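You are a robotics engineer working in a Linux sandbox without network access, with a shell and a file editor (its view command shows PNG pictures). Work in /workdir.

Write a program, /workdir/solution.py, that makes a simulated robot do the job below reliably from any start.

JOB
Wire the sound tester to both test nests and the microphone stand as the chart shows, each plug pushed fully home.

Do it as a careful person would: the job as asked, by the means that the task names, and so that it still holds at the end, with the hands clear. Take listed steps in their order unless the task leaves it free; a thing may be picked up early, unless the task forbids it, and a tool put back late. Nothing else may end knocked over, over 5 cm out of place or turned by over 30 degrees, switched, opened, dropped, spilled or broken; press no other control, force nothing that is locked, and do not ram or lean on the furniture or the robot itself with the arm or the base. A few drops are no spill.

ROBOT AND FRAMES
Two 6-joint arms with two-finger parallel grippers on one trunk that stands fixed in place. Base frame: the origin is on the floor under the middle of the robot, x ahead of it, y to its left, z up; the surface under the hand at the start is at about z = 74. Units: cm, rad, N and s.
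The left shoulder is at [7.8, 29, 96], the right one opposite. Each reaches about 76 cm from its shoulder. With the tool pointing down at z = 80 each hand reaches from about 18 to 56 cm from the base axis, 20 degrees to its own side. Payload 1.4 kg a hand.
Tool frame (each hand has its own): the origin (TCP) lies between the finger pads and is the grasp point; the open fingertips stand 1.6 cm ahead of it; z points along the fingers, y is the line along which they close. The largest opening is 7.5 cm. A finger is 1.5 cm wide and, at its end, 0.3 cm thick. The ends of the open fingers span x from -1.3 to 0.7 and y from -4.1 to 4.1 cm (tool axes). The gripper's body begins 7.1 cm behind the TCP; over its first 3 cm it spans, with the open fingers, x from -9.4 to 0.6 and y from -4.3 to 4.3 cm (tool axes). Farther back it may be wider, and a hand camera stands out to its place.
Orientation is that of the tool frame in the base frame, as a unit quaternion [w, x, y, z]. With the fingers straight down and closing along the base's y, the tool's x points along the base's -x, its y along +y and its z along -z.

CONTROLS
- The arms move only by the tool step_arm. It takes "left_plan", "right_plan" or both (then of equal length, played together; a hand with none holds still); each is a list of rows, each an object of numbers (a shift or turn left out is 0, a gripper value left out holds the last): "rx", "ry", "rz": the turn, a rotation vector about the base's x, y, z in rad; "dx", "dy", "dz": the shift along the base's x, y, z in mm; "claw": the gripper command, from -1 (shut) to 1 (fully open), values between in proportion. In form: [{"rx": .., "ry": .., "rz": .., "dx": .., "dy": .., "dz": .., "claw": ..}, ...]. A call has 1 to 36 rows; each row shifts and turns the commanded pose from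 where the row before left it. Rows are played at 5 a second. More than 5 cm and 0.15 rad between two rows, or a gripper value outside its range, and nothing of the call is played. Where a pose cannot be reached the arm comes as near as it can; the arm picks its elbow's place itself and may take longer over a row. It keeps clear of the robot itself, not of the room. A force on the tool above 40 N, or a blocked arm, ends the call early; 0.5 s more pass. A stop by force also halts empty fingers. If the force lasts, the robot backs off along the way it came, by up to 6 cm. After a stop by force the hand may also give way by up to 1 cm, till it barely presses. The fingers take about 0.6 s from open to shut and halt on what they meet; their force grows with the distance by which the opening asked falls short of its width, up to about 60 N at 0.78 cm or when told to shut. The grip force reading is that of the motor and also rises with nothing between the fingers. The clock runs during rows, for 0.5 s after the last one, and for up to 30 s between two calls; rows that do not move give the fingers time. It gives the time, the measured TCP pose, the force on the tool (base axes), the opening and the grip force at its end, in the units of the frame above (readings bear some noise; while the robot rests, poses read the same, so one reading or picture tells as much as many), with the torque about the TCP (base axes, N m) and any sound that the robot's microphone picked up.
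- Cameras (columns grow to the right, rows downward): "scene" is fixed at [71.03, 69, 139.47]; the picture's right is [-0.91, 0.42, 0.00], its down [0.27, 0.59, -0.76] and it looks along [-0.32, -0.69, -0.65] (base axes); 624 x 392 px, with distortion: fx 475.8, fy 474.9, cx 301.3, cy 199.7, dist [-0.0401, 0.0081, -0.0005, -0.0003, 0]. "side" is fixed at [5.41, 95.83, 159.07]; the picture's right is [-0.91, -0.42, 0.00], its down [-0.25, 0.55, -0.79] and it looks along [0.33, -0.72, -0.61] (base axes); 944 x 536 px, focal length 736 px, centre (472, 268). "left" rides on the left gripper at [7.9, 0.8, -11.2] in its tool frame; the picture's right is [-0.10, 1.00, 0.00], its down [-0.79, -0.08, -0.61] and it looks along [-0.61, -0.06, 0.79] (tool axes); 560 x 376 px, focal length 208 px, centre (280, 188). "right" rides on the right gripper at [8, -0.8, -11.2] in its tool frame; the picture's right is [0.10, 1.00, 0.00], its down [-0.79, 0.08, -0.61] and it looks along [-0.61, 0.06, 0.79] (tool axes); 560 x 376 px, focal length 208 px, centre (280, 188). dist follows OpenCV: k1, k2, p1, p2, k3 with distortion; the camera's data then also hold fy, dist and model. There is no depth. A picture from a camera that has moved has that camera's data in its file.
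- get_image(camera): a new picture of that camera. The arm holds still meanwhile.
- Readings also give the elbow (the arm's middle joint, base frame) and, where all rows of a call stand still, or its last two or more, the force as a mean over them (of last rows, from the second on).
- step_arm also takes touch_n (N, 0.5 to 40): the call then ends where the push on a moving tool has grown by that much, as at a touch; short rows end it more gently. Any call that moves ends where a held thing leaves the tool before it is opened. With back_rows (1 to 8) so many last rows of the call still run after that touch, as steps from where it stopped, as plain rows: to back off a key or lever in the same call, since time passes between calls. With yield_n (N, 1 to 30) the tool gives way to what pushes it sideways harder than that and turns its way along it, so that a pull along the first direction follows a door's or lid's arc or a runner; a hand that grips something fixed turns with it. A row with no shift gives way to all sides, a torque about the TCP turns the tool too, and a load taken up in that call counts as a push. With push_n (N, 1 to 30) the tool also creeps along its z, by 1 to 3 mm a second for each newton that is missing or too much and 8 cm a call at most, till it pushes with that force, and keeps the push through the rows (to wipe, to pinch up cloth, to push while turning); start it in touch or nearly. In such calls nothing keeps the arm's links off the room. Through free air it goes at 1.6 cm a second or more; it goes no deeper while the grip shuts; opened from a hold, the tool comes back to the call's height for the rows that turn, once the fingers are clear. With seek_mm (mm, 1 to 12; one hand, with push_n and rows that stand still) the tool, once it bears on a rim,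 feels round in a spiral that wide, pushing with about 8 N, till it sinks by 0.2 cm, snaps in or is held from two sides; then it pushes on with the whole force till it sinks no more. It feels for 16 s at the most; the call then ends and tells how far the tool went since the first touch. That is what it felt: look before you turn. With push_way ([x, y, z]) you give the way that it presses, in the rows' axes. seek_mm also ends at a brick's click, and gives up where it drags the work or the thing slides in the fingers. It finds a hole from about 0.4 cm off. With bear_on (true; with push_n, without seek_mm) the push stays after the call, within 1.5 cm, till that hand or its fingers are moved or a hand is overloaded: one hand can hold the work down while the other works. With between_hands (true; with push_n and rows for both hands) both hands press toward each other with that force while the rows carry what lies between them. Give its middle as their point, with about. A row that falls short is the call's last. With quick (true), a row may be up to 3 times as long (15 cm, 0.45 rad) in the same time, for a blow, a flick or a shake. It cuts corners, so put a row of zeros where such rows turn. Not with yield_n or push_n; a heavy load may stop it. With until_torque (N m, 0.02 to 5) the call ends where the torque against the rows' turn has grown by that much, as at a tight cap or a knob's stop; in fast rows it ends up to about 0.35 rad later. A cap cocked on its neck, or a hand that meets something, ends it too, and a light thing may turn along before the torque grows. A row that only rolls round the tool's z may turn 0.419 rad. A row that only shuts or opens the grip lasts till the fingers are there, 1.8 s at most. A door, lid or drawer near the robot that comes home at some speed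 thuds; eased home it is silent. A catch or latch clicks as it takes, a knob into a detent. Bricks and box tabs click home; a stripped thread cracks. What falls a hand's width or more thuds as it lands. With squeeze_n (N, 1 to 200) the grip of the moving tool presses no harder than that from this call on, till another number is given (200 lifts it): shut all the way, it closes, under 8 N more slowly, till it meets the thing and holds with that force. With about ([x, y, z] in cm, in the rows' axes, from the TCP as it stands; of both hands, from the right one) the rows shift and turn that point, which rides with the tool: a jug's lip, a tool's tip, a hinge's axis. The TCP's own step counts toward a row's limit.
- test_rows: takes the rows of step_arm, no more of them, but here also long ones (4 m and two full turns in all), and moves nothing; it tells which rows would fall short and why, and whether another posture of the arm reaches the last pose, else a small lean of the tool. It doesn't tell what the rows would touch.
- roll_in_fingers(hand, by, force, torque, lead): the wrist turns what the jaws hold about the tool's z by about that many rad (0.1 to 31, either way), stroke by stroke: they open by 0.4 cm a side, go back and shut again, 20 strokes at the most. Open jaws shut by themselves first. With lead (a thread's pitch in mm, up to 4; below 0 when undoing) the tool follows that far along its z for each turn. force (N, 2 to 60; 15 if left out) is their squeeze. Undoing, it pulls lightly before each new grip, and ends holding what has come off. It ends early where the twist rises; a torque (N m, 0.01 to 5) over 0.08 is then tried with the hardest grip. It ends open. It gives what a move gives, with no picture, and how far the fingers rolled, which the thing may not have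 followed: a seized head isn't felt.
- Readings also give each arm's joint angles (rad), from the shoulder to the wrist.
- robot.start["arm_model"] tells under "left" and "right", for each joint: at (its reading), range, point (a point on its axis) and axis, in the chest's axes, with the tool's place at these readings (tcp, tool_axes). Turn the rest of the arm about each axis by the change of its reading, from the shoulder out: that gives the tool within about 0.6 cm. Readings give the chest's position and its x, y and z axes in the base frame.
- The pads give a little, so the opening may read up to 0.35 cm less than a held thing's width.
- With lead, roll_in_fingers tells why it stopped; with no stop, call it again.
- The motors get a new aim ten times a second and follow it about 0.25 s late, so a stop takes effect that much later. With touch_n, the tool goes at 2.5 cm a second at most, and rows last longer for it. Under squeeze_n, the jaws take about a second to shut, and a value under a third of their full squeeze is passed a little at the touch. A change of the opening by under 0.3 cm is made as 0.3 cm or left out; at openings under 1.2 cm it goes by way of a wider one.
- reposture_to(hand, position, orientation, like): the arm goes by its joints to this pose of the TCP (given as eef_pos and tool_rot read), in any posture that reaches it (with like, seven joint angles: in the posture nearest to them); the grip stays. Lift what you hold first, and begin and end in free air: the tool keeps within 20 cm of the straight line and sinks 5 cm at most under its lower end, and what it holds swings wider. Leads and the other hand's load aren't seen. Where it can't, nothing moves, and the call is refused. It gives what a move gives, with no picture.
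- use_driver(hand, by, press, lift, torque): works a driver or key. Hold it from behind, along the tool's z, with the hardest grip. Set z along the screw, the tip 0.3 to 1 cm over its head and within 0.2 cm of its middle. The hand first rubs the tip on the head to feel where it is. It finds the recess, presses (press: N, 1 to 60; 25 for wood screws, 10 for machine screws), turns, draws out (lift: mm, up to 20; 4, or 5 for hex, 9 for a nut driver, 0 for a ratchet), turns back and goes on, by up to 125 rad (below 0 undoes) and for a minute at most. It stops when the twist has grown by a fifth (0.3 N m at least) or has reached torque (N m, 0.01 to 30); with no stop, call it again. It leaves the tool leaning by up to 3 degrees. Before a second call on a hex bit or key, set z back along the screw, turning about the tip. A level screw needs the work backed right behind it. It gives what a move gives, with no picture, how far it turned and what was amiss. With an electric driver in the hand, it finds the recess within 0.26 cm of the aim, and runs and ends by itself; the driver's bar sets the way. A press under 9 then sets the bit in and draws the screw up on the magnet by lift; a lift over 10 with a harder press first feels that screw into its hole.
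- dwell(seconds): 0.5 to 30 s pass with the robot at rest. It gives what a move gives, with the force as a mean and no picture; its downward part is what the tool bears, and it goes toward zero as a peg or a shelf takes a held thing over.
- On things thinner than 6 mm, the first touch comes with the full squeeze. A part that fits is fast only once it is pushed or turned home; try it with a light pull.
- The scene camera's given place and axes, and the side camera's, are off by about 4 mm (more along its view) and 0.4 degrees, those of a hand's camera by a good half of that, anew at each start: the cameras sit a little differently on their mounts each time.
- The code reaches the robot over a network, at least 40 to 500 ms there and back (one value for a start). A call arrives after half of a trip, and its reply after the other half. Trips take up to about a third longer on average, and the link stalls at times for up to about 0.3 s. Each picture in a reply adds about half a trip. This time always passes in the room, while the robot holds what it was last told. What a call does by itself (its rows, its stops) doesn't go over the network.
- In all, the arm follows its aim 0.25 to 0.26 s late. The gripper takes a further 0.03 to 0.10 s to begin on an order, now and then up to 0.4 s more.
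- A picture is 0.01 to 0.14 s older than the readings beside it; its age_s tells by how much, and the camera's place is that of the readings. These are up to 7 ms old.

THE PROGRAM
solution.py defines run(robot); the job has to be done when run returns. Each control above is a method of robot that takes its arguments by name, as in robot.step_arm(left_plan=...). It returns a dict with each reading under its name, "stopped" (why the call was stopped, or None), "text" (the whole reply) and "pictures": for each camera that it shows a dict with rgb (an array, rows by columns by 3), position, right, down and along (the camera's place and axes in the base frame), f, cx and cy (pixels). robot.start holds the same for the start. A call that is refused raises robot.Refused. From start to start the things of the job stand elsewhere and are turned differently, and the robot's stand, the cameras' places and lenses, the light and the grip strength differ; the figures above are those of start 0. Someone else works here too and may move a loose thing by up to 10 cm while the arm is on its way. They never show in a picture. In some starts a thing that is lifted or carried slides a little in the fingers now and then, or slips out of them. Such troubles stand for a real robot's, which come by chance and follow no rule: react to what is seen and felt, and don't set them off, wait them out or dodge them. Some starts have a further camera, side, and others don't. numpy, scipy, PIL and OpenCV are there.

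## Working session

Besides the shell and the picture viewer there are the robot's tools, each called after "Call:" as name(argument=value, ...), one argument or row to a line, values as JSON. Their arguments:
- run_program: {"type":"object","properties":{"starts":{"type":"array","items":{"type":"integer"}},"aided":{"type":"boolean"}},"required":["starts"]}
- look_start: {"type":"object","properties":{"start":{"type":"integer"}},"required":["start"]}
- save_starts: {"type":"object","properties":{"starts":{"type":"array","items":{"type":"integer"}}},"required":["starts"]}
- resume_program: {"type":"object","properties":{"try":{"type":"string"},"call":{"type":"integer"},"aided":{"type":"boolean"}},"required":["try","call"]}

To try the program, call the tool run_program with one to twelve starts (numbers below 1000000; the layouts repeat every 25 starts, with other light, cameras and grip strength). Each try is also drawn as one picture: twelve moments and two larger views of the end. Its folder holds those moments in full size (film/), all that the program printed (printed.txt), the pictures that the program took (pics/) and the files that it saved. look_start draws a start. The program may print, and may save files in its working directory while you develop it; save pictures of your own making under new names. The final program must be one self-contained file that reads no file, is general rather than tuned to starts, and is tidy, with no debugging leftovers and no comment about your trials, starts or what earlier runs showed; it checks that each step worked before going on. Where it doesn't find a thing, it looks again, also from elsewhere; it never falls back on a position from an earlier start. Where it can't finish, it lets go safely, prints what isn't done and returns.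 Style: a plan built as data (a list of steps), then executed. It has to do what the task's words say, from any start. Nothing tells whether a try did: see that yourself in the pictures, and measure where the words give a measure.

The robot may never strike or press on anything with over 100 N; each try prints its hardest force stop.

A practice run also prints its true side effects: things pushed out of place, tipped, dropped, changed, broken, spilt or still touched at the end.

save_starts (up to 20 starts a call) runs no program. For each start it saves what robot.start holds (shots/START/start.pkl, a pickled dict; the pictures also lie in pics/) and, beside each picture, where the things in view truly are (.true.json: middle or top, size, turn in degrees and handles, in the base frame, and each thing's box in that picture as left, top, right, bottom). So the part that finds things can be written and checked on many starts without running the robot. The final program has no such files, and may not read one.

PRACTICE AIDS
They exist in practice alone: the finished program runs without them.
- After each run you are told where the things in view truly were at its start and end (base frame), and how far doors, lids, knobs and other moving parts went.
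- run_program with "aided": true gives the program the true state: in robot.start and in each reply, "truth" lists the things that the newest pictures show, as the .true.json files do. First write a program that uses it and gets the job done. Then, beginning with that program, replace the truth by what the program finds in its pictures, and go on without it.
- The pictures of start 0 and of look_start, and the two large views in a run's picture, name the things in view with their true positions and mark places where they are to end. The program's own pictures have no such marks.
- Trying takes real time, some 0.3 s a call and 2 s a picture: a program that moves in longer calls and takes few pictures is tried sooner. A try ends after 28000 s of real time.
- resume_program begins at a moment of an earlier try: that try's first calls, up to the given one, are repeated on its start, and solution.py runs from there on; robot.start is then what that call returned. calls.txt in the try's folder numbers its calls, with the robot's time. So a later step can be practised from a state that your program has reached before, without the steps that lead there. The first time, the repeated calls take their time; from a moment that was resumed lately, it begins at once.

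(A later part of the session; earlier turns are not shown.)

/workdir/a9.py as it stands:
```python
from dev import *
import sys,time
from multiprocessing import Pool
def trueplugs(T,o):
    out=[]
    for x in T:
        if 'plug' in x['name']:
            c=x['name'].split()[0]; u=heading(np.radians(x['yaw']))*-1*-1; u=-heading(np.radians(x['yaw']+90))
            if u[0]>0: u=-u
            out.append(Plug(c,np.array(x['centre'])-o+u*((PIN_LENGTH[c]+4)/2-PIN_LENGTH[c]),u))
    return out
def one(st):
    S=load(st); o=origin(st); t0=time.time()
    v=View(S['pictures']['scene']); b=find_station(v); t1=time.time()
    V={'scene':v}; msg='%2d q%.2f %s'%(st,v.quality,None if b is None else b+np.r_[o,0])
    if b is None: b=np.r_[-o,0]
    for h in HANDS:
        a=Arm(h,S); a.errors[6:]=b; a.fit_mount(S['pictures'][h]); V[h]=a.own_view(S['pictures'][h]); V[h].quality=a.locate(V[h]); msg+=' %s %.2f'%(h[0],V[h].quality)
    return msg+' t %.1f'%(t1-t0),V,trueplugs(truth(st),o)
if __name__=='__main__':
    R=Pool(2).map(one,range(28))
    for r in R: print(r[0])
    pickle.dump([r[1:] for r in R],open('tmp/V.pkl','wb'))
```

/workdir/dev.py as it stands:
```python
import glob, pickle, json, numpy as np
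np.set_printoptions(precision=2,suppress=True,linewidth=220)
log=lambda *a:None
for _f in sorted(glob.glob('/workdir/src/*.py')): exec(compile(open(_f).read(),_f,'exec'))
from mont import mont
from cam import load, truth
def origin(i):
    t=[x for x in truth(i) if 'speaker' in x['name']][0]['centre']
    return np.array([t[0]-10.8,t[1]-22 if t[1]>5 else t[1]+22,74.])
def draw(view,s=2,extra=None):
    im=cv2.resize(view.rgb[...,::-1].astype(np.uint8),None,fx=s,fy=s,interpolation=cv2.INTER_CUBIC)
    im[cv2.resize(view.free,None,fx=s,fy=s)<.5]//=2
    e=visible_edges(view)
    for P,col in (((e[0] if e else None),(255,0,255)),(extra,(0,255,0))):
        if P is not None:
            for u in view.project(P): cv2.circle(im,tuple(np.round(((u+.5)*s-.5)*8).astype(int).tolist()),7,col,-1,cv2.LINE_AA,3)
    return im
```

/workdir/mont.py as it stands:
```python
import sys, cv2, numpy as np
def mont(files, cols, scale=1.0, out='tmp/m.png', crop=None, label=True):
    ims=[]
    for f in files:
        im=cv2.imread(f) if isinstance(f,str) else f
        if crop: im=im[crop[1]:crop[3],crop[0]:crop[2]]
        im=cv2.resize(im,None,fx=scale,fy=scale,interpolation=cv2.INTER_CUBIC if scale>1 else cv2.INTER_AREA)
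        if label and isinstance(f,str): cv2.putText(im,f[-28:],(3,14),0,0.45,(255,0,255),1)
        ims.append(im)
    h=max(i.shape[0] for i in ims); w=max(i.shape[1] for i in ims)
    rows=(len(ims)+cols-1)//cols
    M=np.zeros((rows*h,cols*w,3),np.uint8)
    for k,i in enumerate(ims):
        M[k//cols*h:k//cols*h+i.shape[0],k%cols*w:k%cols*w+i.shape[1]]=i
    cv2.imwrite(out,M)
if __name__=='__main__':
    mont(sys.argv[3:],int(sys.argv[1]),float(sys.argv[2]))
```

```bash
cd /workdir && cat src/58_insertion.py
```

```text
# ---------------------------------------------------------------- plugging in

class Insertion:
    """Takes a held plug from the bench into a socket.

    Offsets are those of the pin's tip from the socket: ahead in the arm's plane, aside, and up."""

    SHIFTS = np.arange(-0.8, 1.3, 0.025)
    AIMS = np.arange(-1.0, 1.01, 0.025)

    def __init__(self, rig, arm, held, socket):
        self.rig, self.arm, self.nominal, self.place = rig, arm, held, socket_place(socket)
        self.held, self.shift, self.corners = held, 0.0, []
        bearing = arm.bearing(self.place)
        self.axes = np.array([heading(bearing), heading(bearing + np.pi / 2), UP])
        self.R = plugging_axes(arm, socket)
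        self.length = PIN_LENGTH[held.colour]

    def pose(self, offset, R=None):
        R = self.R if R is None else R
        return self.place + np.asarray(offset) @ self.axes - R @ self.held.tip, R

    def offset(self, pose=None):
        p, R = pose or self.arm.pose
        return self.axes @ (p + R @ self.held.tip - self.place)

    def look(self, force=0.0):
        """The offset as the hand's camera shows it, else as the joints do."""
        view = self.rig.look(self.arm, loaded=force > 0)
        if self.arm.opening < 2 * PLUG_RADIUS[self.held.colour] - 0.4:
            raise Setback("the plug has slipped out")
        if not force:
            self.corners = self.corners[-1:] + [nose_corners(view, self.arm.mount, self.nominal, self.SHIFTS)]
            evidence = np.min(self.corners, 0) * np.where(np.abs(self.SHIFTS - self.shift) < 0.15, 1.0, 0.7)
            if evidence.max() > 12:
                self.shift = self.SHIFTS[evidence.argmax()]
                self.held = replace(self.nominal, nose=self.nominal.at(self.shift))
        offset = self.offset(self.arm.pose_in(view)) if view.quality > 0.58 else self.offset() + UP * 0.025 * force
        log('      F%2d q%.2f' % (force, view.quality), 'seen', offset, check_held(self, view))  #D
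        return offset

    def approach(self):
        p, R = self.arm.pose
        self.rig.move(self.arm, (p + 7 * UP, R), speed=1.5)
        self.look()
        half_turned = tool_axes(self.arm.bearing(self.place), 0.4)
        self.rig.move(self.arm, self.pose((-16, 0, 5), half_turned), self.pose((-6, 0, 4)), speed=2.5)
        self.look()
        self.rig.move(self.arm, self.pose((0, 0, 1.6)), speed=1.5)
        self.look()

    def line_up(self, ahead):
        """Bring the tip just over the socket. Sideways it is moved by the wrist, as the first joint has play."""
        aside = self.offset()[1]
        self.rig.move(self.arm, self.pose((ahead, aside if abs(aside) < 0.4 else 0, 0.9)), speed=1)
        for _ in range(4):
            aside = self.look()[1]
            if abs(aside) < 0.06:
                break
            _, R, J = self.arm.truly(self.arm.q)
            first_joint = np.linalg.solve(J, np.c_[np.r_[-aside * self.axes[1], 0, 0, 0], np.r_[np.cross(R @ self.held.tip, UP), UP]])[0]
            self.R = turn(UP * np.clip(-first_joint[0] / first_joint[1], -0.04, 0.04)) @ self.R
            self.rig.move(self.arm, self.pose((ahead, 0, self.offset()[2] - 0.1)))
        self.rig.move(self.arm, self.pose((ahead, self.offset()[1], 0.25)), speed=0.5)

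    def push(self, offset, forces, wiggle=0.0):
        lean = 0.35 * np.clip((forces[-1] - 12) / 16, 0, 1)
        tilts = [wiggle * heading(angle) @ self.axes for angle in np.arange(6 * (wiggle > 0)) * np.pi / 2]
        poses = [self.pose(offset)] * len(forces) + [self.pose(offset, turn(tilt) @ self.R) for tilt in tilts + [np.zeros(3)]]
        self.rig.press(self.arm, poses, np.pad(forces, (0, len(tilts) + 1), "edge"), self.held.tip, unit(lean * self.axes[0] - UP))

    def find_hole(self):
        """Set the tip down at the likeliest places in turn till it sinks in; gives the offset there, or None."""
        belief = np.exp(-0.5 * (self.AIMS / 0.12) ** 2) + 0.08 * np.exp(-0.5 * (self.AIMS / 0.4) ** 2)
        for _ in range(10):
            ahead = self.AIMS[ndimage.gaussian_filter1d(belief, 4).argmax()]
            self.line_up(ahead)
            offset = self.offset() * [0, 1, 0] + [ahead, 0, -0.2]
            log('     peck %.2f from' % ahead, self.offset())  #D
            self.push(offset, [0, 2, 4, 6])
            seen = self.look(6)
            if 0.1 < -seen[2] < 0.35:
                self.push(offset + [0, 0, -0.2], [8, 10], 0.02)
                seen = self.look(10)
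            if -seen[2] >= 0.35:
                return np.r_[seen[0], self.offset()[1], seen[2]]
            belief = belief * (1 - 0.9 * np.exp(-((self.AIMS - seen[0]) / 0.16) ** 4 - (seen[1] / 0.16) ** 2))
            self.push(self.offset() * [1, 1, 0], [3, 0])
            self.rig.move(self.arm, self.pose(self.offset() * [1, 1, 0] + [0, 0, 1.3]), speed=0.7, free=False)
        return None

    def push_home(self, offset):
        """Push harder and harder, following the plug down, till it snaps in."""
        force, depth = 10, -offset[2]
        for _ in range(16):
            if self.rig.snapped or force > 31:
                break
            self.push(np.r_[offset[:2], -min(depth + 0.3, self.length + 0.1)], [force - 1.5, force], 0.0015 * force * (force > 12))
            before, depth = depth, -self.look(force)[2]
            force += 3 * (depth - before < 0.25)
        log('     snapped', self.rig.snapped, force)  #D
        self.push(np.r_[offset[:2], -min(depth, self.length)], [0.6 * force, 0.3 * force, 0])
        return self.rig.snapped

    def withdraw(self):
        offset = self.offset()
        self.rig.play(self.arm, [], opening=2.2, rest=3)
        self.rig.move(self.arm, self.pose(offset + [-5, 0, 2]), speed=1.5, free=False)
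        self.rig.move(self.arm, self.pose(offset + [-14, 0, 9], tool_axes(self.arm.bearing(self.place), 0.5)))

    def carry_out(self):
        """True if the plug is home and let go; else it is still held, clear of the station."""
        self.approach()
        self.rig.snapped = False
        try:
            offset = self.find_hole()
            if offset is not None:
                self.push_home(offset)
        except Stopped as stop:
            print(stop)
        if self.rig.snapped:
            self.withdraw()
            return True
        offset = self.offset() * [1, 1, 0]
        self.rig.move(self.arm, self.pose(offset + [0, 0, 3]), speed=0.7, free=False)
        self.rig.move(self.arm, self.pose((-6, 0, 4)), self.pose((-18, 0, 5), tool_axes(self.arm.bearing(self.place), 0.2)), speed=2.5)
        return False
```

```bash
cd /workdir && cat src/60_job.py exp/dbg.py
```

```text
# ---------------------------------------------------------------- the job

LOOKOUTS = [(-19, 14, 21), (-19, -20, 21), (-14, -3, 17), (-24, -3, 18), (-16, 28, 19), (-16, -35, 19)]


class Setback(Exception):
    """A step didn't work and has to be tried afresh."""


class Job(Rig):
    def __init__(self, robot):
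        super().__init__(robot)
        self.leads = [Lead(sockets) for sockets in CHART]
        self.views = []  # of the bench as it is now
        self.fixed_cameras = [name for name in robot.start["pictures"] if name not in HANDS]

    # ------------------------------------------------------------ getting about

    def travel(self, arm, p, R, opening=OPEN):
        """Take a hand to a pose over the top of everything, after clearing the other out of its way."""
        other = self.arms[arm.side > 0]
        if arm.side * (min(p[1], arm.pose[0][1], key=lambda y: arm.side * y) - other.pose[0][1]) < 30:
            self.park(other)
        now, axes = arm.pose
        floor = ground_height(now) + 14
        self.move(arm, *[(now + UP * (floor - now[2]), axes)] * int(now[2] < floor - 2),
                  *[(p + UP * (14 - p[2]), R)] * int(p[2] < 12), (p, R), opening=opening)

    def park(self, arm):
        p = arm.from_base(np.array([24.0, arm.side * 38, BENCH + 24]))
        now, axes = arm.pose
        if np.linalg.norm(now - p) > 3:
            self.move(arm, (now + UP * max(14 - now[2], 0), axes), (p, tool_axes(arm.errors[9] + arm.side * 0.3, 0)))

    def arms_near(self, point):
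        return sorted(self.arms, key=lambda arm: abs(wrap(arm.bearing(point) - arm.errors[9])))

    def look_from(self, place, pitches=(-0.1, 0.1, 0.3), arm=None):
        p = np.array(place, float)
        arm = arm or self.arms_near(p)[0]
        poses = [(p, tool_axes(0, pitch)) for pitch in pitches]
        self.travel(arm, *next((pose for pose in poses if arm.reaches(pose)), poses[-1]))
        return self.look(arm)

    # ------------------------------------------------------------ finding things

    def locate_station(self):
        pictures = self.robot.start["pictures"]
        for arm in self.arms:
            arm.fit_mount(pictures[arm.name])
        for reach in (None, 24, 36):
            if reach:
                for arm in self.arms:
                    self.move(arm, (np.array([reach, arm.side * (60 - reach), BENCH + 24]), tool_axes(0, 0.2)))
                pictures = {name: self.picture(name) for name in pictures}
            views = [View(pictures[name]) for name in self.fixed_cameras]
            views += [arm.own_view(pictures[arm.name]) for arm in self.arms]
            base = next((base for base in map(find_station, views) if base is not None), None)
            if base is not None:
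                self.views = []
                for arm in self.arms:
                    arm.errors[6:] = base
                    self.views.append(arm.own_view(pictures[arm.name]))
                    arm.locate(self.views[-1])
                self.follow_leads([plug for view in self.views for plug in find_plugs(view)])
                return True
        return False

    def calibrate(self, arm):
        """Learn the arm's errors from a view of the station with the hand held as for plugging."""
        y = (arm.from_base(np.array([45.0, arm.side * 18, 0]))[1] - 3 + arm.side * 14) / 2
        self.travel(arm, np.array([-9, y, 16.0]), tool_axes(0, 1.0), opening=7.5)
        arm.fit_mount(self.picture(arm.name))
        return self.look(arm).quality > 0.58 or self.look_from((-14, y, 17), (0.5,), arm).quality > 0.58

    def follow_leads(self, plugs, colours=()):
        """Update the leads of each colour that is seen in full, and of these colours anyway; gives the former."""
        whole = set()
        for colour in PLUG_RADIUS:
            leads = [lead for lead in self.leads if lead.colour == colour]
            shares = share_out(leads, distinct(plug for plug in plugs if plug.colour == colour)[:6])
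            if all(plug and plug.score > SURE for share in shares for plug in share):
                whole.add(colour)
            if colour in whole or colour in colours:
                for lead, share in zip(leads, shares):
                    lead.loose = [new or old and replace(old, score=0.0) for old, new in zip(lead.loose, share)]
        return whole

    def survey(self, *wanted):
        """Look over the bench, from more and more places, till the loose ends of the wanted leads are found."""
        colours, plugs, self.views = {lead.colour for lead in wanted}, [], []
        for place in sorted(LOOKOUTS[:2], key=lambda place: abs(place[1] - wanted[0].place[1])) + LOOKOUTS[2:]:
            self.views.append(self.look_from(place))
            plugs += find_plugs(self.views[-1])
            if colours <= self.follow_leads(plugs):
                break
        else:
            self.follow_leads(plugs, colours)
        log('  survey', len(self.views), [round(v.quality, 2) for v in self.views], check_leads(self))  #D

    # ------------------------------------------------------------ handling plugs

    def touch_down(self, arm, p, R):
        self.move(arm, (p + 0.8 * UP, R), within=0.2)
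        self.press(arm, [(p + height * UP, R) for height in (0.3, -0.1, -0.4)], [0, 1, 3])
        log('    contact', arm.pose[0] - p)  #D
        self.press(arm, [arm.pose], [1])

    def pick(self, arm, grip, lead, end):
        """Take an end of a lead from where it lies; gives the plug in the tool's frame."""
        plug = lead.loose[end]
        p, R = grip.pose(plug)
        self.travel(arm, p + 5 * UP, R)
        view = self.look(arm)
        seen = find_plugs(view, [plug.colour], plug.middle[2] > 2)
        seen = min(seen, key=lambda new: np.linalg.norm(new.middle - plug.middle), default=None)
        if not seen or np.linalg.norm(seen.middle - plug.middle) > 3 or seen.way @ plug.way < 0.6:
            raise Setback("the plug isn't where it was")
        plug = lead.loose[end] = seen
        log('    above q%.2f' % view.quality, check_plug(plug), 'crowd %.2f' % crowding([view], plug))  #D
        if not grip.fits(arm, plug, 0.01):
            raise Setback("the plug has moved out of reach")
        p, R = grip.pose(plug)
        self.touch_down(arm, p, R)
        self.play(arm, [], opening=0, rest=5)
        held = plug.moved(-R.T @ p, R.T)
        log('    shut %.2f' % arm.opening)  #D
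        if arm.opening < 2 * PLUG_RADIUS[plug.colour] - 0.4:
            raise Setback("the fingers missed the plug")
        return held

    def put_down(self, arm, grip, spot):
        p, R = grip.pose(spot)
        now, axes = arm.pose
        height = max(4.0, now[2] - p[2] + 1, ground_height(now, 3.0) + 3)
        self.move(arm, (np.r_[now[:2], p[2] + height], axes), (p + height * UP, R), speed=2.5)
        self.touch_down(arm, p, R)
        self.play(arm, [], opening=OPEN, rest=4)
        self.move(arm, (p + 6 * UP, R), speed=2)

    def arms_for(self, socket):
        place = socket_place(socket)
        near, far = self.arms_near(place)
        able = abs(wrap(far.bearing(place) - far.errors[9])) < 0.68 and far.reaches((place + 4 * UP, plugging_axes(far, socket)))
        return [near, far] if able else [near]

    def find_spot(self, lead, plug, arms, carrier, grip):
        """A free spot to which the carrier can take a plug so that one of the arms can take it up for plugging."""
        spots = [spot for spot in free_spots(self.views, lead, plug) if np.linalg.norm(spot.nose - plug.nose) > 2]
        return next((spot for spot in spots[:400] if any(PLUGGING_GRIP.fits(arm, spot, 0.15) for arm in arms)
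                     and grip.fits(carrier, spot)), None)

    def relocate(self, lead, end, arms):
        """Lay a plug down where it can be taken up for plugging."""
        plug = lead.loose[end]
        for grip, arm in itertools.product(CARRYING_GRIPS, arms + [arm for arm in self.arms if arm not in arms]):
            spot = grip.fits(arm, plug, 0.12) and self.find_spot(lead, plug, arms, arm, grip)
            if spot:
                log('   relocate', arm.name, grip, check_plug(plug), '->', spot.nose, spot.way)  #D
                self.busy = arm
                self.pick(arm, grip, lead, end)
                self.put_down(arm, grip, spot)
                lead.loose[end] = spot
                return
        raise Setback("no hand can get at the plug")

    def connect(self, lead, socket):
        """Bring a loose end of the lead home in the socket."""
        arms, place = self.arms_for(socket), socket_place(socket)
        for _ in range(6):
            log('== %s t=%.0f' % (socket, SPY.time))  #D
            self.busy = None
            try:
                self.survey(lead)
                ends = [end for end, plug in enumerate(lead.loose) if plug and plug.score > 0]
                if not ends:
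                    raise Setback("no loose end is in sight")
                ends.sort(key=lambda end: lead.loose[end].middle[1] * np.sign(lead.place[1] - place[1]))
                ready = [end for end in ends if crowding(self.views, lead.loose[end]) < 0.08
                         and any(PLUGGING_GRIP.fits(arm, lead.loose[end], 0.08) for arm in arms)]
                end = ready[0] if ready else min(ends, key=lambda end: round(crowding(self.views, lead.loose[end]), 1))
                log('   ends', ends, 'ready', ready, 'crowd', [round(crowding(self.views, lead.loose[e]), 2) for e in ends])  #D
                if not ready:
                    self.relocate(lead, end, arms)
                self.busy = arm = next(arm for arm in arms if PLUGGING_GRIP.fits(arm, lead.loose[end], 0.06))
                held = self.pick(arm, PLUGGING_GRIP, lead, end)
                if Insertion(self, arm, held, socket).carry_out():
                    lead.seated.append(socket)
                    del lead.loose[end]
                    return True
                self.put_down(arm, PLUGGING_GRIP, self.find_spot(lead, lead.loose[end], arms, arm, PLUGGING_GRIP) or lead.loose[end])
            except (Setback, Stopped) as trouble:
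                print(f"{socket}: {trouble}")
                log('   SETBACK', trouble)  #D
                self.recover()
        return False

    def recover(self):
        """Let go, rise, and bring each command back in step with its arm."""
        for arm in self.arms:
            try:
                if arm is self.busy:
                    self.play(arm, [], opening=OPEN, rest=4)
                    p, R = arm.pose
                    self.move(arm, (p + UP * max(ground_height(p, 4.0) + 9 - p[2], 0), R), speed=1.5, free=False)
                p, R, _ = arm.as_read(arm.q)
                self.take(self.robot.reposture_to(hand=arm.name, position=p.tolist(),
                                                  orientation=np.roll(Rotation.from_matrix(R).as_quat(), 1).tolist()))
                arm.command = p, R
            except (Stopped, self.robot.Refused) as trouble:
                print(f"{arm.name} arm: {trouble}")


def run(robot):
    robot = spy(robot)  #D
    job = Job(robot)
    if not job.locate_station():
        print("Not done: the tester wasn't found.")
        return
    for arm in job.arms:
        job.calibrate(arm)
    job.survey(*job.leads)
    plan = []
    for lead in job.leads:
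        y = np.mean([plug.middle[1] for plug in lead.loose if plug] or lead.place[1])
        plan += [(lead, socket) for socket in sorted(lead.sockets, key=lambda name: abs(socket_place(name)[1] - y))]
    for lead, socket in plan:
        if not job.connect(lead, socket):
            print("Not done:", socket)
    for arm in job.arms:
        job.park(arm)
    finish(job)  #D


import pickle, time
np.set_printoptions(precision=2,suppress=True,linewidth=220)
LOG=open('out.txt','w')
def log(*a): print(*a,file=LOG,flush=True)
SPY=None
def things(r):
    t=r.get('truth',[]); return t['things'] if isinstance(t,dict) else t
class Spy:
    def __init__(s,robot):
        s.r=robot; s.start=robot.start; s.Refused=robot.Refused; s.n=0; s.truth=things(robot.start); s.time=0; s.last=robot.start; s.keep=[]
        sp=[x for x in s.truth if 'speaker' in x['name']]
        s.o=np.array([sp[0]['centre'][0]-10.8,sp[0]['centre'][1]-22 if sp[0]['centre'][1]>5 else sp[0]['centre'][1]+22,74.]) if sp else None
    def __getattr__(s,k):
        def f(**kw):
            r=getattr(s.r,k)(**kw); s.n+=1
            if r.get('stopped'): log('STOP',s.n,r['stopped'])
            for l in r['text'].split('\n'):
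                if not l.startswith(('left','right','chest','time')) and k!='get_image': log('     TEXT',s.n,l[:200])
                elif 'heard' in l: log('     TEXT',s.n,k,l[:200])
            if k=='get_image': s.truth=things(r); s.pic=s.n
            else: s.last=r; s.time=r['time']
            return r
        return f
def spy(robot):
    global SPY
    SPY=Spy(robot); look=Rig.look
    def spied(self,arm,loaded=False):
        v=look(self,arm,loaded); SPY.keep.append(dict(n=SPY.n,arm=arm.name,p=v.p,R=v.R,q=v.quality,opening=arm.opening,mount=arm.mount,pose=arm.pose,truth=SPY.truth,o=SPY.o,errors=arm.errors,joints=arm.q))
        if len(SPY.keep)%10==0: pickle.dump(SPY.keep,open('keep.pkl','wb'))
        return v
    Rig.look=spied
    return SPY
def true_near(colour,point):
    T=[dict(x,c=np.array(x['centre'])-SPY.o) for x in SPY.truth if x['name']==colour+' plug'] if SPY.o is not None else []
    return min(T,key=lambda x:np.linalg.norm(x['c']-point),default=None)
def centre(p): return p.at((PIN_LENGTH[p.colour]-4)/2)
def check_plug(p):
    yaw=np.degrees(np.arctan2(-p.way[1],-p.way[0])); t=true_near(p.colour,centre(p))
    s='#%d %s(%.1f,%.1f,%d)%.2f'%(SPY.pic,p.colour[0],*p.nose[:2],yaw,p.score)
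    if t: s+=' err %s %d tilt %d'%(centre(p)-t['c'],(yaw-t['yaw']-90+90)%180-90,t['tilt'])
    return s
def check_leads(job):
    return '#%d '%SPY.pic+' | '.join(l.colour[0]+' '+' '.join('-' if p is None else '(%.0f,%.0f,%d)%.1f'%(*p.nose[:2],np.degrees(np.arctan2(-p.way[1],-p.way[0])),p.score) for p in l.loose) for l in job.leads if l.loose)
def check_held(ins,view):
    p,R=ins.arm.pose_in(view); est=ins.held.moved(p,R); t=true_near(est.colour,centre(est))
    s='#%d sh %.2f e%.0f op %.2f rd %s F %s rot %s'%(SPY.pic,ins.shift,ins.corners[-1].max(),ins.arm.opening,ins.offset(),(ins.axes@SPY.last[ins.arm.name+'_force']).round(),(ins.axes@np.degrees(turn_between(ins.R,R))).round(1))
    if t: s+=' | true-est %s tilt %d'%(ins.axes@(t['c']-centre(est)),t['tilt'])
    return s
def finish(job):
    pickle.dump(SPY.keep,open('keep.pkl','wb')); job.picture('scene')
    log('END t=%.0f'%SPY.time,[(l.sockets,len(l.seated)) for l in job.leads if l.loose])
    if SPY.o is not None: log(*['%s%s t%d'%(x['name'][0],np.array(x['centre'])-SPY.o,x['tilt']) for x in SPY.truth if 'plug' in x['name']])
```

View /workdir/start0/pics/000_side.png

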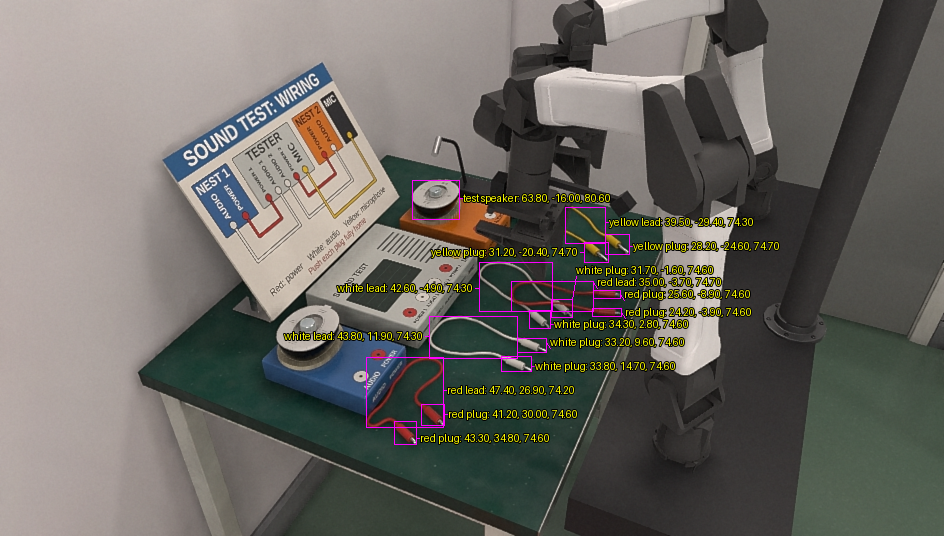

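```bash
cd /workdir && ls; ls tries 2>/dev/null | tail; cat v.py blk.py; cat a16.py
```

```text
__pycache__
a1.py
a10.py
a11.py
a12.py
a13.py
a14.py
a15.py
a16.py
a17.py
a2.py
a3.py
a4.py
a5.py
a6.py
a7.py
a8.py
a9.py
blk.py
cam.py
dev.py
exp
ins.py
kin.py
mk.sh
mont.py
pics
runs
shots
solution.py
src
start0
tmp
v.py
"view pictures: v.py cols scale [cx0,y0,x1,y1] run:start:n[,n..] ...   (picture at or before call n; suffix + for the first after)"
import sys,glob,os
from mont import *
def pics(d):
    F=sorted((int(os.path.basename(f).split('_')[0]),f) for f in glob.glob(d+'/pics/*.png')); F=[f for k,f in F if k]
    N=[int(l.split()[0]) for l in open(d+'/calls.txt') if 'get_image' in l]
    return list(zip(N,F))
if __name__=='__main__':
  fs=[]; a=sys.argv[3:]; crop=None
  if a[0].startswith('c'): crop=tuple(map(int,a[0][1:].split(','))); a=a[1:]
  for x in a:
    run,st,ns=x.split(':'); P=pics(sorted(glob.glob('runs/*%s_start%s'%(run,st)))[-1])
    for n in ns.split(','):
        k,f=[p for p in P if p[0]>int(n[:-1])][0] if n[-1]=='+' else [p for p in P if p[0]<=int(n)][-1]
        im=cv2.imread(f)
        if crop: im=im[crop[1]:crop[3],crop[0]:crop[2]].copy()
        cv2.putText(im,'%s:%d %s'%(st,k,f.split('_')[-1][0]),(3,13),0,.45,(255,0,255),1); fs.append(im)
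  mont(fs,int(sys.argv[1]),float(sys.argv[2]))
"blk.py run start socket-prefix [occurrence] [maxlines]"
import sys,glob,re
d=sorted(glob.glob('runs/*%s_start%s'%tuple(sys.argv[1:3])))[-1]
B=[b for b in open(d+'/out.txt').read().split('\n== ') if b.lstrip('= ').startswith(sys.argv[3])]
for b in ([B[int(i)] for i in sys.argv[4].split(',')] if len(sys.argv)>4 else B):
    L=[re.sub(r'np.float64\((.*?)\)',r'\1',re.sub(' +',' ',l)).replace('[ ','[').replace(' ]',']')[:170] for l in b.split('\n') if 'stops so far' not in l]
    print('\n'.join(L[:int(sys.argv[5]) if len(sys.argv)>5 else 60]))
from dev import *
from a9 import trueplugs
import time,sys
from multiprocessing import Pool
class R:
    Refused=Exception
def one(st):
    r=R(); r.start=load(st); t0=time.time(); job=Job(r); job.locate_station(); T=trueplugs(truth(st),origin(st)); out='%2d %.0fs '%(st,time.time()-t0)
    for lead in job.leads:
        ids=[int(np.argmin([np.linalg.norm(t.middle-p.middle) for t in T])) if p else -1 for p in lead.loose]
        out+='| %s%s '%(lead.colour[0],''.join(str(i) if i>=0 else '-' for i in ids))
        if all(lead.loose):
          for s,p in zip(sorted(lead.sockets,key=lambda n:SOCKETS[n][1]),sorted(lead.loose,key=lambda p:p.middle[1])):
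            arms=job.arms_for(s); t0=time.time(); cr=crowding(job.views,p)
            if any(PLUGGING_GRIP.fits(a,p,.08) for a in arms): out+='D(%.2f) '%cr; continue
            for grip, arm in itertools.product(CARRYING_GRIPS, arms + [arm for arm in job.arms if arm not in arms]):
                spot = grip.fits(arm, p, 0.12) and job.find_spot(lead, p, arms, arm, grip)
                if spot: break
            out+='%.1f>%.0f,%.0fs '%(grip.pitch,np.linalg.norm(spot.nose-p.nose),time.time()-t0) if spot else 'XXX '
    return out
if __name__=='__main__':
    for o in Pool(2).imap(one,range(25)): print(o)
```

```bash
cd /workdir && for s in 0 1 2 3 4 5; do d=$(ls -d runs/*011_start$s); echo "-- $s"; grep -A14 -h "relocate" $d/out.txt | grep -E "relocate|above|SETBACK" | sed -E 's/np.float64//g; s/Grip\(pitch=//; s/, pin_ahead=/,/; s/ +/ /g' | awk '/relocate/{n++; c=0} {c++; if (n<=7 && c<=4 && c!=2) print substr($0,1,135)}'; done | head -90
```

```text
-- 0
 relocate left 0.0,False) #13 r(-10.9,29.4,-24)0.97 err [ 0.14 -0.01 0. ] 0 tilt 90 -> [-21.5 20. 0.6] [-0.97 0.25 -0. ]
 above q0.00 #27 r(-21.6,19.3,12)0.79 err [-0.26 0. 0. ] -1 tilt 90 crowd 0.20
 relocate left 0.0,False) #54 r(-13.2,24.5,-17)0.94 err [ 0.31 0.19 -0.4 ] -3 tilt 75 -> [-21.5 20. 0.6] [-0.97 0.25 -0. ]
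 SETBACK stopped in row 5 (left hand): the force on the tool passed its limit at 40 N (the readings are from after the stop); the comma
 relocate left 0.0,False) #157 r(-24.4,-10.7,-2)0.93 err [0.01 0.13 0. ] 0 tilt 90 -> [-24.5 -18. 0.6] [-1. -0. -0.]
 relocate left 0.0,False) #315 w(-20.4,8.9,-7)0.96 err [ 0.13 -0. 0. ] 0 tilt 90 -> [-27.5 10. 0.6] [-0.97 0.25 -0. ]
 relocate left 0.0,False) #362 w(-20.9,3.0,-13)0.98 err [ 0.12 0.01 -0.1 ] -2 tilt 87 -> [-26. 8. 0.6] [-1. -0. -0.]
 relocate right 0.0,False) #443 w(-22.7,-7.2,-1)0.91 err [ 0.08 0.1 -0.1 ] -1 tilt 88 -> [-20. -16. 0.6] [-1. -0. -0.]
 relocate right 0.0,False) #468 w(-20.1,-15.9,21)0.88 err [0.12 0.06 0. ] 0 tilt 90 -> [-20. -20. 0.6] [-0.97 -0.25 -0. ]
-- 1
 relocate left 0.0,False) #14 r(-13.9,25.7,19)0.95 err [0.2 0.05 0. ] 0 tilt 90 -> [-21.5 18. 0.6] [-0.97 -0.25 -0. ]
 above q0.88 #28 r(-20.9,18.0,39)0.61 err [-0.21 0.01 0. ] 0 tilt 90 crowd 0.22
 relocate left 0.3,False) #55 r(-12.3,20.8,1)0.93 err [0.16 0.08 0. ] 0 tilt 90 -> [-26. 10. 0.6] [-1. -0. -0.]
 SETBACK the plug isn't where it was
 relocate left 0.0,False) #80 r(-21.4,11.3,37)1.00 err [0.04 0.06 0. ] 0 tilt 90 -> [-27.5 12. 0.6] [-0.97 -0.25 -0. ]
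 SETBACK the plug isn't where it was
 above q0.95 #106 r(-22.6,12.1,35)0.84 err [-0.04 -0.07 0. ] 0 tilt 90 crowd 0.30
 relocate right 0.0,False) #196 y(-16.8,-36.4,26)0.96 err [ 0.06 -0.1 0. ] 0 tilt 90 -> [-20. -26. 0.7] [-0.88 -0.48 -0. ]
 above q0.76 #210 y(-20.3,-25.5,-5)0.81 err [-0.05 0.04 -0. ] 0 tilt 88 crowd 0.29
 relocate left 0.0,False) #286 w(-19.8,9.2,-6)0.96 err [ 0.15 -0.04 0. ] -1 tilt 90 -> [-29. 10. 0.6] [-1. -0. -0.]
 above q0.00 #300 w(-28.8,10.4,-4)0.70 err [-0.11 0.27 0. ] 0 tilt 90 crowd 0.57
 relocate left 0.0,False) #328 w(-20.4,2.8,3)0.83 err [0.11 0.02 0. ] 0 tilt 90 -> [-24.5 10. 0.6] [-1. -0. -0.]
 above q0.95 #343 w(-23.6,9.4,-4)0.99 err [-0.07 0. 0. ] 0 tilt 90 crowd 0.23
 relocate right 0.0,False) #411 w(-22.2,-7.3,6)0.97 err [ 0.12 0.03 -0.3 ] 17 tilt 77 -> [-20. -18. 0.6] [-0.97 -0.25 -0. ]
 above q0.71 #427 w(-20.3,-18.0,24)1.02 err [-0.13 -0.04 -0.3 ] 18 tilt 73 crowd 0.17
 SETBACK the fingers missed the plug
-- 2
 relocate right 0.0,False) #155 y(-13.6,-31.5,-14)0.81 err [ 0.15 -0.1 0. ] 0 tilt 90 -> [-21.5 -32. 0.7] [-0.97 0.25 -0. ]
 above q0.61 #169 y(-21.7,-32.3,-13)0.83 err [-0.03 -0.08 -0. ] 1 tilt 90 crowd 0.22
 relocate right 0.0,False) #208 y(-12.8,-26.4,-42)0.85 err [ 0.11 -0.14 0. ] 1 tilt 90 -> [-20. -26. 0.7] [-0.88 -0.48 -0. ]
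 SETBACK the plug isn't where it was
 relocate right 0.0,False) #236 y(-18.0,-25.9,-35)0.92 err [ 0.11 -0.12 0. ] -1 tilt 90 -> [-24.5 -22. 0.7] [-0.97 -0.25 -0. ]
 above q0.94 #254 y(-21.9,-21.6,-36)0.48 err [ 0.07 -0.05 -0. ] 1 tilt 90 crowd 0.20
 SETBACK the plug has moved out of reach
 relocate left 0.0,False) #261 y(-21.9,-21.5,-38)0.96 err [0.04 0.04 0. ] 0 tilt 90 -> [-27.5 -24. 0.7] [-0.97 -0.25 -0. ]
 above q0.00 #283 y(-26.3,-22.7,-27)0.71 err [-0.07 0.16 -0. ] 0 tilt 90 crowd 0.17
 SETBACK the plug has moved out of reach
 relocate left 0.0,False) #290 y(-26.3,-22.9,-27)0.98 err [-0.02 -0.04 0. ] 0 tilt 90 -> [-23. -20. 0.7] [-0.97 -0.25 -0. ]
 above q0.79 #312 y(-21.6,-19.0,-34)0.61 err [-0.13 -0.02 -0. ] 2 tilt 90 crowd 0.22
 SETBACK the plug has moved out of reach
 relocate left 0.0,False) #319 y(-21.5,-19.1,-37)0.91 err [ 0.04 -0.06 0. ] 0 tilt 90 -> [-26. -22. 0.7] [-0.97 -0.25 -0. ]
 above q0.84 #340 y(-25.1,-20.9,-30)0.46 err [-0.07 -0.03 -0. ] 0 tilt 90 crowd 0.25
 SETBACK the plug has moved out of reach
 relocate left 0.0,False) #347 y(-25.0,-20.9,-29)0.96 err [ 0. -0.07 0. ] 0 tilt 90 -> [-26. -32. 0.7] [-0.88 -0.48 -0. ]
 above q0.00 #365 y(-25.5,-30.9,-3)0.68 err [-0.01 -0.13 -0. ] 0 tilt 90 crowd 0.27
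 SETBACK the plug has moved out of reach
-- 3
 relocate left 0.0,False) #13 r(-13.7,23.6,8)0.96 err [0.28 0.06 0. ] 0 tilt 90 -> [-21.5 20. 0.6] [-1. -0. -0.]
 above q0.00 #27 r(-21.3,19.7,8)1.01 err [-0.23 -0.13 0. ] 0 tilt 90 crowd 0.26
 SETBACK stopped in row 4 (left hand): the force on the tool passed its limit at 40 N (the readings are from after the stop); the comma
 relocate left 0.0,False) #63 r(-15.2,18.6,-1)0.93 err [ 0.26 0.04 -0.2 ] 0 tilt 82 -> [-21.5 20. 0.6] [-1. -0. -0.]
 relocate left 0.0,False) #83 r(-18.6,19.3,-1)0.97 err [ 0.08 0.05 -0.2 ] -5 tilt 82 -> [-23. 22. 0.6] [-0.97 0.25 -0. ]
 relocate left 0.0,False) #103 r(-15.4,20.0,-10)0.94 err [ 0.14 0.04 -0.2 ] -7 tilt 81 -> [-21.5 20. 0.6] [-0.97 0.25 -0. ]
 relocate left 0.0,False) #123 r(-17.9,19.3,-3)0.97 err [ 0.2 0.04 -0.2 ] -7 tilt 81 -> [-23. 20. 0.6] [-1. -0. -0.]
 relocate left 0.0,False) #143 r(-19.3,19.1,-1)0.97 err [ 0.07 -0. -0.2 ] -7 tilt 80 -> [-21.5 28. 0.6] [-1. -0. -0.]
 relocate left 0.0,False) #164 r(-14.0,23.5,-21)0.96 err [ 0.25 0.13 -0.2 ] -6 tilt 80 -> [-21.5 20. 0.6] [-1. -0. -0.]
-- 4
 relocate right 0.0,False) #120 r(-18.7,-12.7,8)0.87 err [0.16 0.07 0. ] 0 tilt 90 -> [-20. -16. 0.6] [-1. -0. -0.]
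 above q0.72 #134 r(-19.0,-15.6,12)0.62 err [-0.06 -0.03 0. ] -2 tilt 89 crowd 0.25
 SETBACK the plug has moved out of reach
 relocate right 0.0,False) #140 r(-18.7,-15.6,16)0.87 err [0.19 0.05 0. ] 1 tilt 89 -> [-24.5 -18. 0.6] [-0.97 -0.25 -0. ]
 SETBACK the plug isn't where it was
 above q0.67 #162 r(-19.4,-15.7,17)0.92 err [-0. 0.07 0. ] 1 tilt 89 crowd 0.20
 relocate right 0.0,False) #189 y(-21.7,-30.2,29)0.92 err [ 0. -0.02 0. ] 0 tilt 90 -> [-21.5 -34. 0.7] [-0.97 -0.25 -0. ]
 above q0.00 #203 y(-21.8,-34.1,19)0.88 err [-0.14 0.11 -0. ] 1 tilt 90 crowd 0.28
 relocate right 0.0,False) #236 y(-23.6,-25.2,-5)0.99 err [0.08 0.02 0. ] 0 tilt 90 -> [-23. -20. 0.7] [-1. -0. -0.]
 above q0.95 #254 y(-22.9,-20.2,-8)0.69 err [-0.14 0.13 -0. ] 1 tilt 88 crowd 0.23
 relocate left 0.0,False) #344 w(-13.8,-4.3,-31)0.73 err [0.02 0.06 0. ] 0 tilt 88 -> [-29. -10. 0.6] [-1. -0. -0.]
 above q0.86 #365 w(-29.2,-10.1,-1)0.70 err [-0.08 -0.04 0. ] 0 tilt 90 crowd 0.09
 SETBACK the fingers missed the plug
 relocate right 0.0,False) #421 w(-13.2,-2.6,-26)0.78 err [0.05 0.04 0. ] -1 tilt 90 -> [-20. -16. 0.6] [-0.97 0.25 -0. ]
 SETBACK the plug isn't where it was
 relocate right 0.0,False) #442 w(-14.8,-10.4,-31)0.88 err [ 0.06 -0.1 0. ] 0 tilt 90 -> [-20. -16. 0.6] [-0.97 0.25 -0. ]
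 SETBACK the plug isn't where it was
-- 5
 relocate right 0.0,False) #136 y(-15.0,-22.7,1)0.84 err [ 0.06 -0.07 0. ] 0 tilt 90 -> [-23. -22. 0.7] [-1. -0. -0.]
 above q0.88 #150 y(-23.0,-22.0,0)1.03 err [-0.07 0.03 -0. ] 0 tilt 90 crowd 0.27
 relocate right 0.3,False) #185 y(-11.3,-31.2,-12)0.75 err [ 0.17 -0.14 -0.1 ] -4 tilt 82 -> [-20. -30. 0.7] [-0.97 0.25 -0. ]
 above q0.81 #199 y(-19.9,-30.2,-2)0.88 err [-0.26 -0.05 -0.1 ] 1 tilt 82 crowd 0.25
 relocate left 0.0,False) #317 w(-13.6,1.5,5)0.94 err [0.09 0.1 0. ] 0 tilt 90 -> [-29. 0. 0.6] [-1. -0. -0.]
 above q0.00 #336 w(-29.2,-0.1,1)0.82 err [-0.09 0.26 0. ] 0 tilt 90 crowd 0.21
 relocate left 0.0,True) #368 w(-10.1,-4.7,25)0.85 err [ 0.33 0.22 -0.4 ] 6 tilt 72 -> [-20. -16. 0.6] [-0.97 -0.25 -0. ]
 relocate right 0.0,False) #396 w(-14.9,-12.0,11)0.90 err [0.06 0.02 0. ] 0 tilt 90 -> [-20. -16. 0.6] [-1. -0. -0.]
 relocate right 0.0,False) #416 w(-17.0,-13.8,15)0.93 err [0.07 0.07 0. ] 0 tilt 90 -> [-20. -18. 0.6] [-0.97 -0.25 -0. ]
 relocate right 0.0,True) #438 w(-11.6,-12.7,-167)0.78 err [0.69 0.19 0. ] 0 tilt 90 -> [-21.5 -14. 0.6] [-0.88 0.48 -0. ]
```

```bash
cd /workdir && d=$(ls -d runs/*011_start0); ls $d; sed -n '62,66p;176,178p' $d/calls.txt | cut -c1-250; grep -h "^STOP" runs/*011_start*/out.txt | cut -c1-200
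```

```text
calls.txt
film
film.png
keep.pkl
out.txt
pics
printed.txt
solution.py
62 109.4 s step_arm
63 110.7 s step_arm
64 112.1 s step_arm
65 113.8 s step_arm
66 116.2 s step_arm
176 284.4 s step_arm
177 287.0 s step_arm
178 287.9 s reposture_to
STOP 64 stopped in row 5 (left hand): the force on the tool passed its limit at 40 N (the readings are from after the stop); the commanded pose is now the measured one
STOP 177 stopped in row 10 (left hand): the force on the tool passed its limit at 40 N (the readings are from after the stop); the commanded pose is now the measured one
STOP 28 stopped in row 4 (left hand): the force on the tool passed its limit at 40 N (the readings are from after the stop); the commanded pose is now the measured one
STOP 204 stopped in row 4 (left hand): the force on the tool passed its limit at 40 N (the readings are from after the stop); the commanded pose is now the measured one
STOP 362 stopped in row 9 (left hand): the force on the tool passed its limit at 40 N (the readings are from after the stop); the commanded pose is now the measured one
STOP 388 stopped in row 10 (left hand): the force on the tool passed its limit at 54 N (the readings are from after the stop); the commanded pose is now the measured one
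```

```bash
cd /workdir && python3 - <<'E'
import glob,re,numpy as np
for s in range(6):
    L=open(glob.glob('runs/*011_start%d/out.txt'%s)[0]).read().split('\n')
    z=[float(re.findall(r'[-\d.]+',l)[2]) for l in L if 'contact' in l]
    print(s,np.round(z,1).tolist())
    for i,l in enumerate(L):
        if 'missed' in l: print('   ',[x.strip()[:70] for x in L[i-4:i] if 'stops' not in x])
E
python3 v.py 3 0.9 c120,60,440,330 011:1:427,427+ 011:4:365 011:0:54 011:3:27 011:5:368
```

```text
0 [-0.2, -0.2, 0.1, -0.1, 0.9, -0.1, 0.4, -0.2, -0.1, -0.2, 0.1, 0.0, -0.2, -0.1, 0.1, -0.2, -0.2, 0.1, -0.1, -0.1, -0.1, 0.1, 0.1, 0.4]
    ['TEXT 80 the left forearm leant on something, up to 26 N', 'shut 0.00']
1 [-0.1, -0.2, -0.1, -0.2, 2.5, -0.0, -0.0, -0.1, 0.0, 0.1, -0.1, -0.1, 0.1, 0.3, -0.1, -0.1, 0.1, 0.2, 0.2, 0.2, 0.3, -0.1, -0.2, 1.0, 0.7, 0.6, 0.2]
    ['contact [0.03 0.1  0.97]', 'TEXT 432 the right forearm leant on something, up to 20 N', 'TEXT 433 the right forearm leant on something, up to 10 N', 'shut 0.00']
2 [0.1, 0.2, -0.2, 0.2, -0.3, -0.2, -0.0, -0.1, -0.0, -0.2, -0.0, -0.0, -0.1, -0.2, -0.2, -0.1, -0.1, -0.1, -0.0, 0.2, -0.1, -0.1, -0.1, -0.1, -0.1, -0.1, -0.1, -0.1, -0.1, -0.1, -0.1, -0.1, 0.2, -0.1, -0.3, -0.1, -0.1, -0.1, -0.0, -0.1, -0.1, -0.1, -0.0, -0.1, -0.1]
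3 [-0.1, -0.1, 0.1, -0.1, -0.0, -0.1, -0.1, -0.1, -0.1, -0.1, -0.1, -0.1, -0.1, -0.1, -0.1, 0.2, 0.3, 0.3, 0.4, 0.7, 0.2, 0.2, -0.0, 0.0, 0.0, -0.2, -0.1, -0.1, 0.0, 0.0, -0.1, -0.1, 0.0, 0.2, 0.1, 0.3, -0.0, -0.1, -0.0, -0.0, -0.1, -0.1, -0.0, -0.1, -0.1, -0.1, -0.1, -0.1, 0.2, 0.0, 0.5]
4 [0.4, 0.3, 0.5, -0.0, -0.0, -0.0, -0.0, 0.2, 0.0, 0.0, 0.3, -0.0, 0.0, 0.1, 0.3, 0.2, -0.1, 0.4, 6.0, 0.1, -0.2, -0.2, -0.2, -0.2, -0.1, -0.2, -0.2, -0.2, -0.1, -0.1, -0.1, -0.1]
    ['contact [ 0.13 -0.05  0.44]', 'above q0.86 #365 w(-29.2,-10.1,-1)0.70 err [-0.08 -0.04  0.  ] 0 tilt ', 'contact [ 1.72 -2.36  5.95]', 'shut 0.00']
5 [0.2, 0.1, -0.1, 0.0, -0.1, -0.1, 0.1, -0.1, -0.1, 0.2, 0.3, 0.2, -0.1, -0.0, 0.1, -0.2, 0.1, -0.1, -0.1, -0.0, -0.1, -0.1, -0.1, -0.0, -0.0]
```

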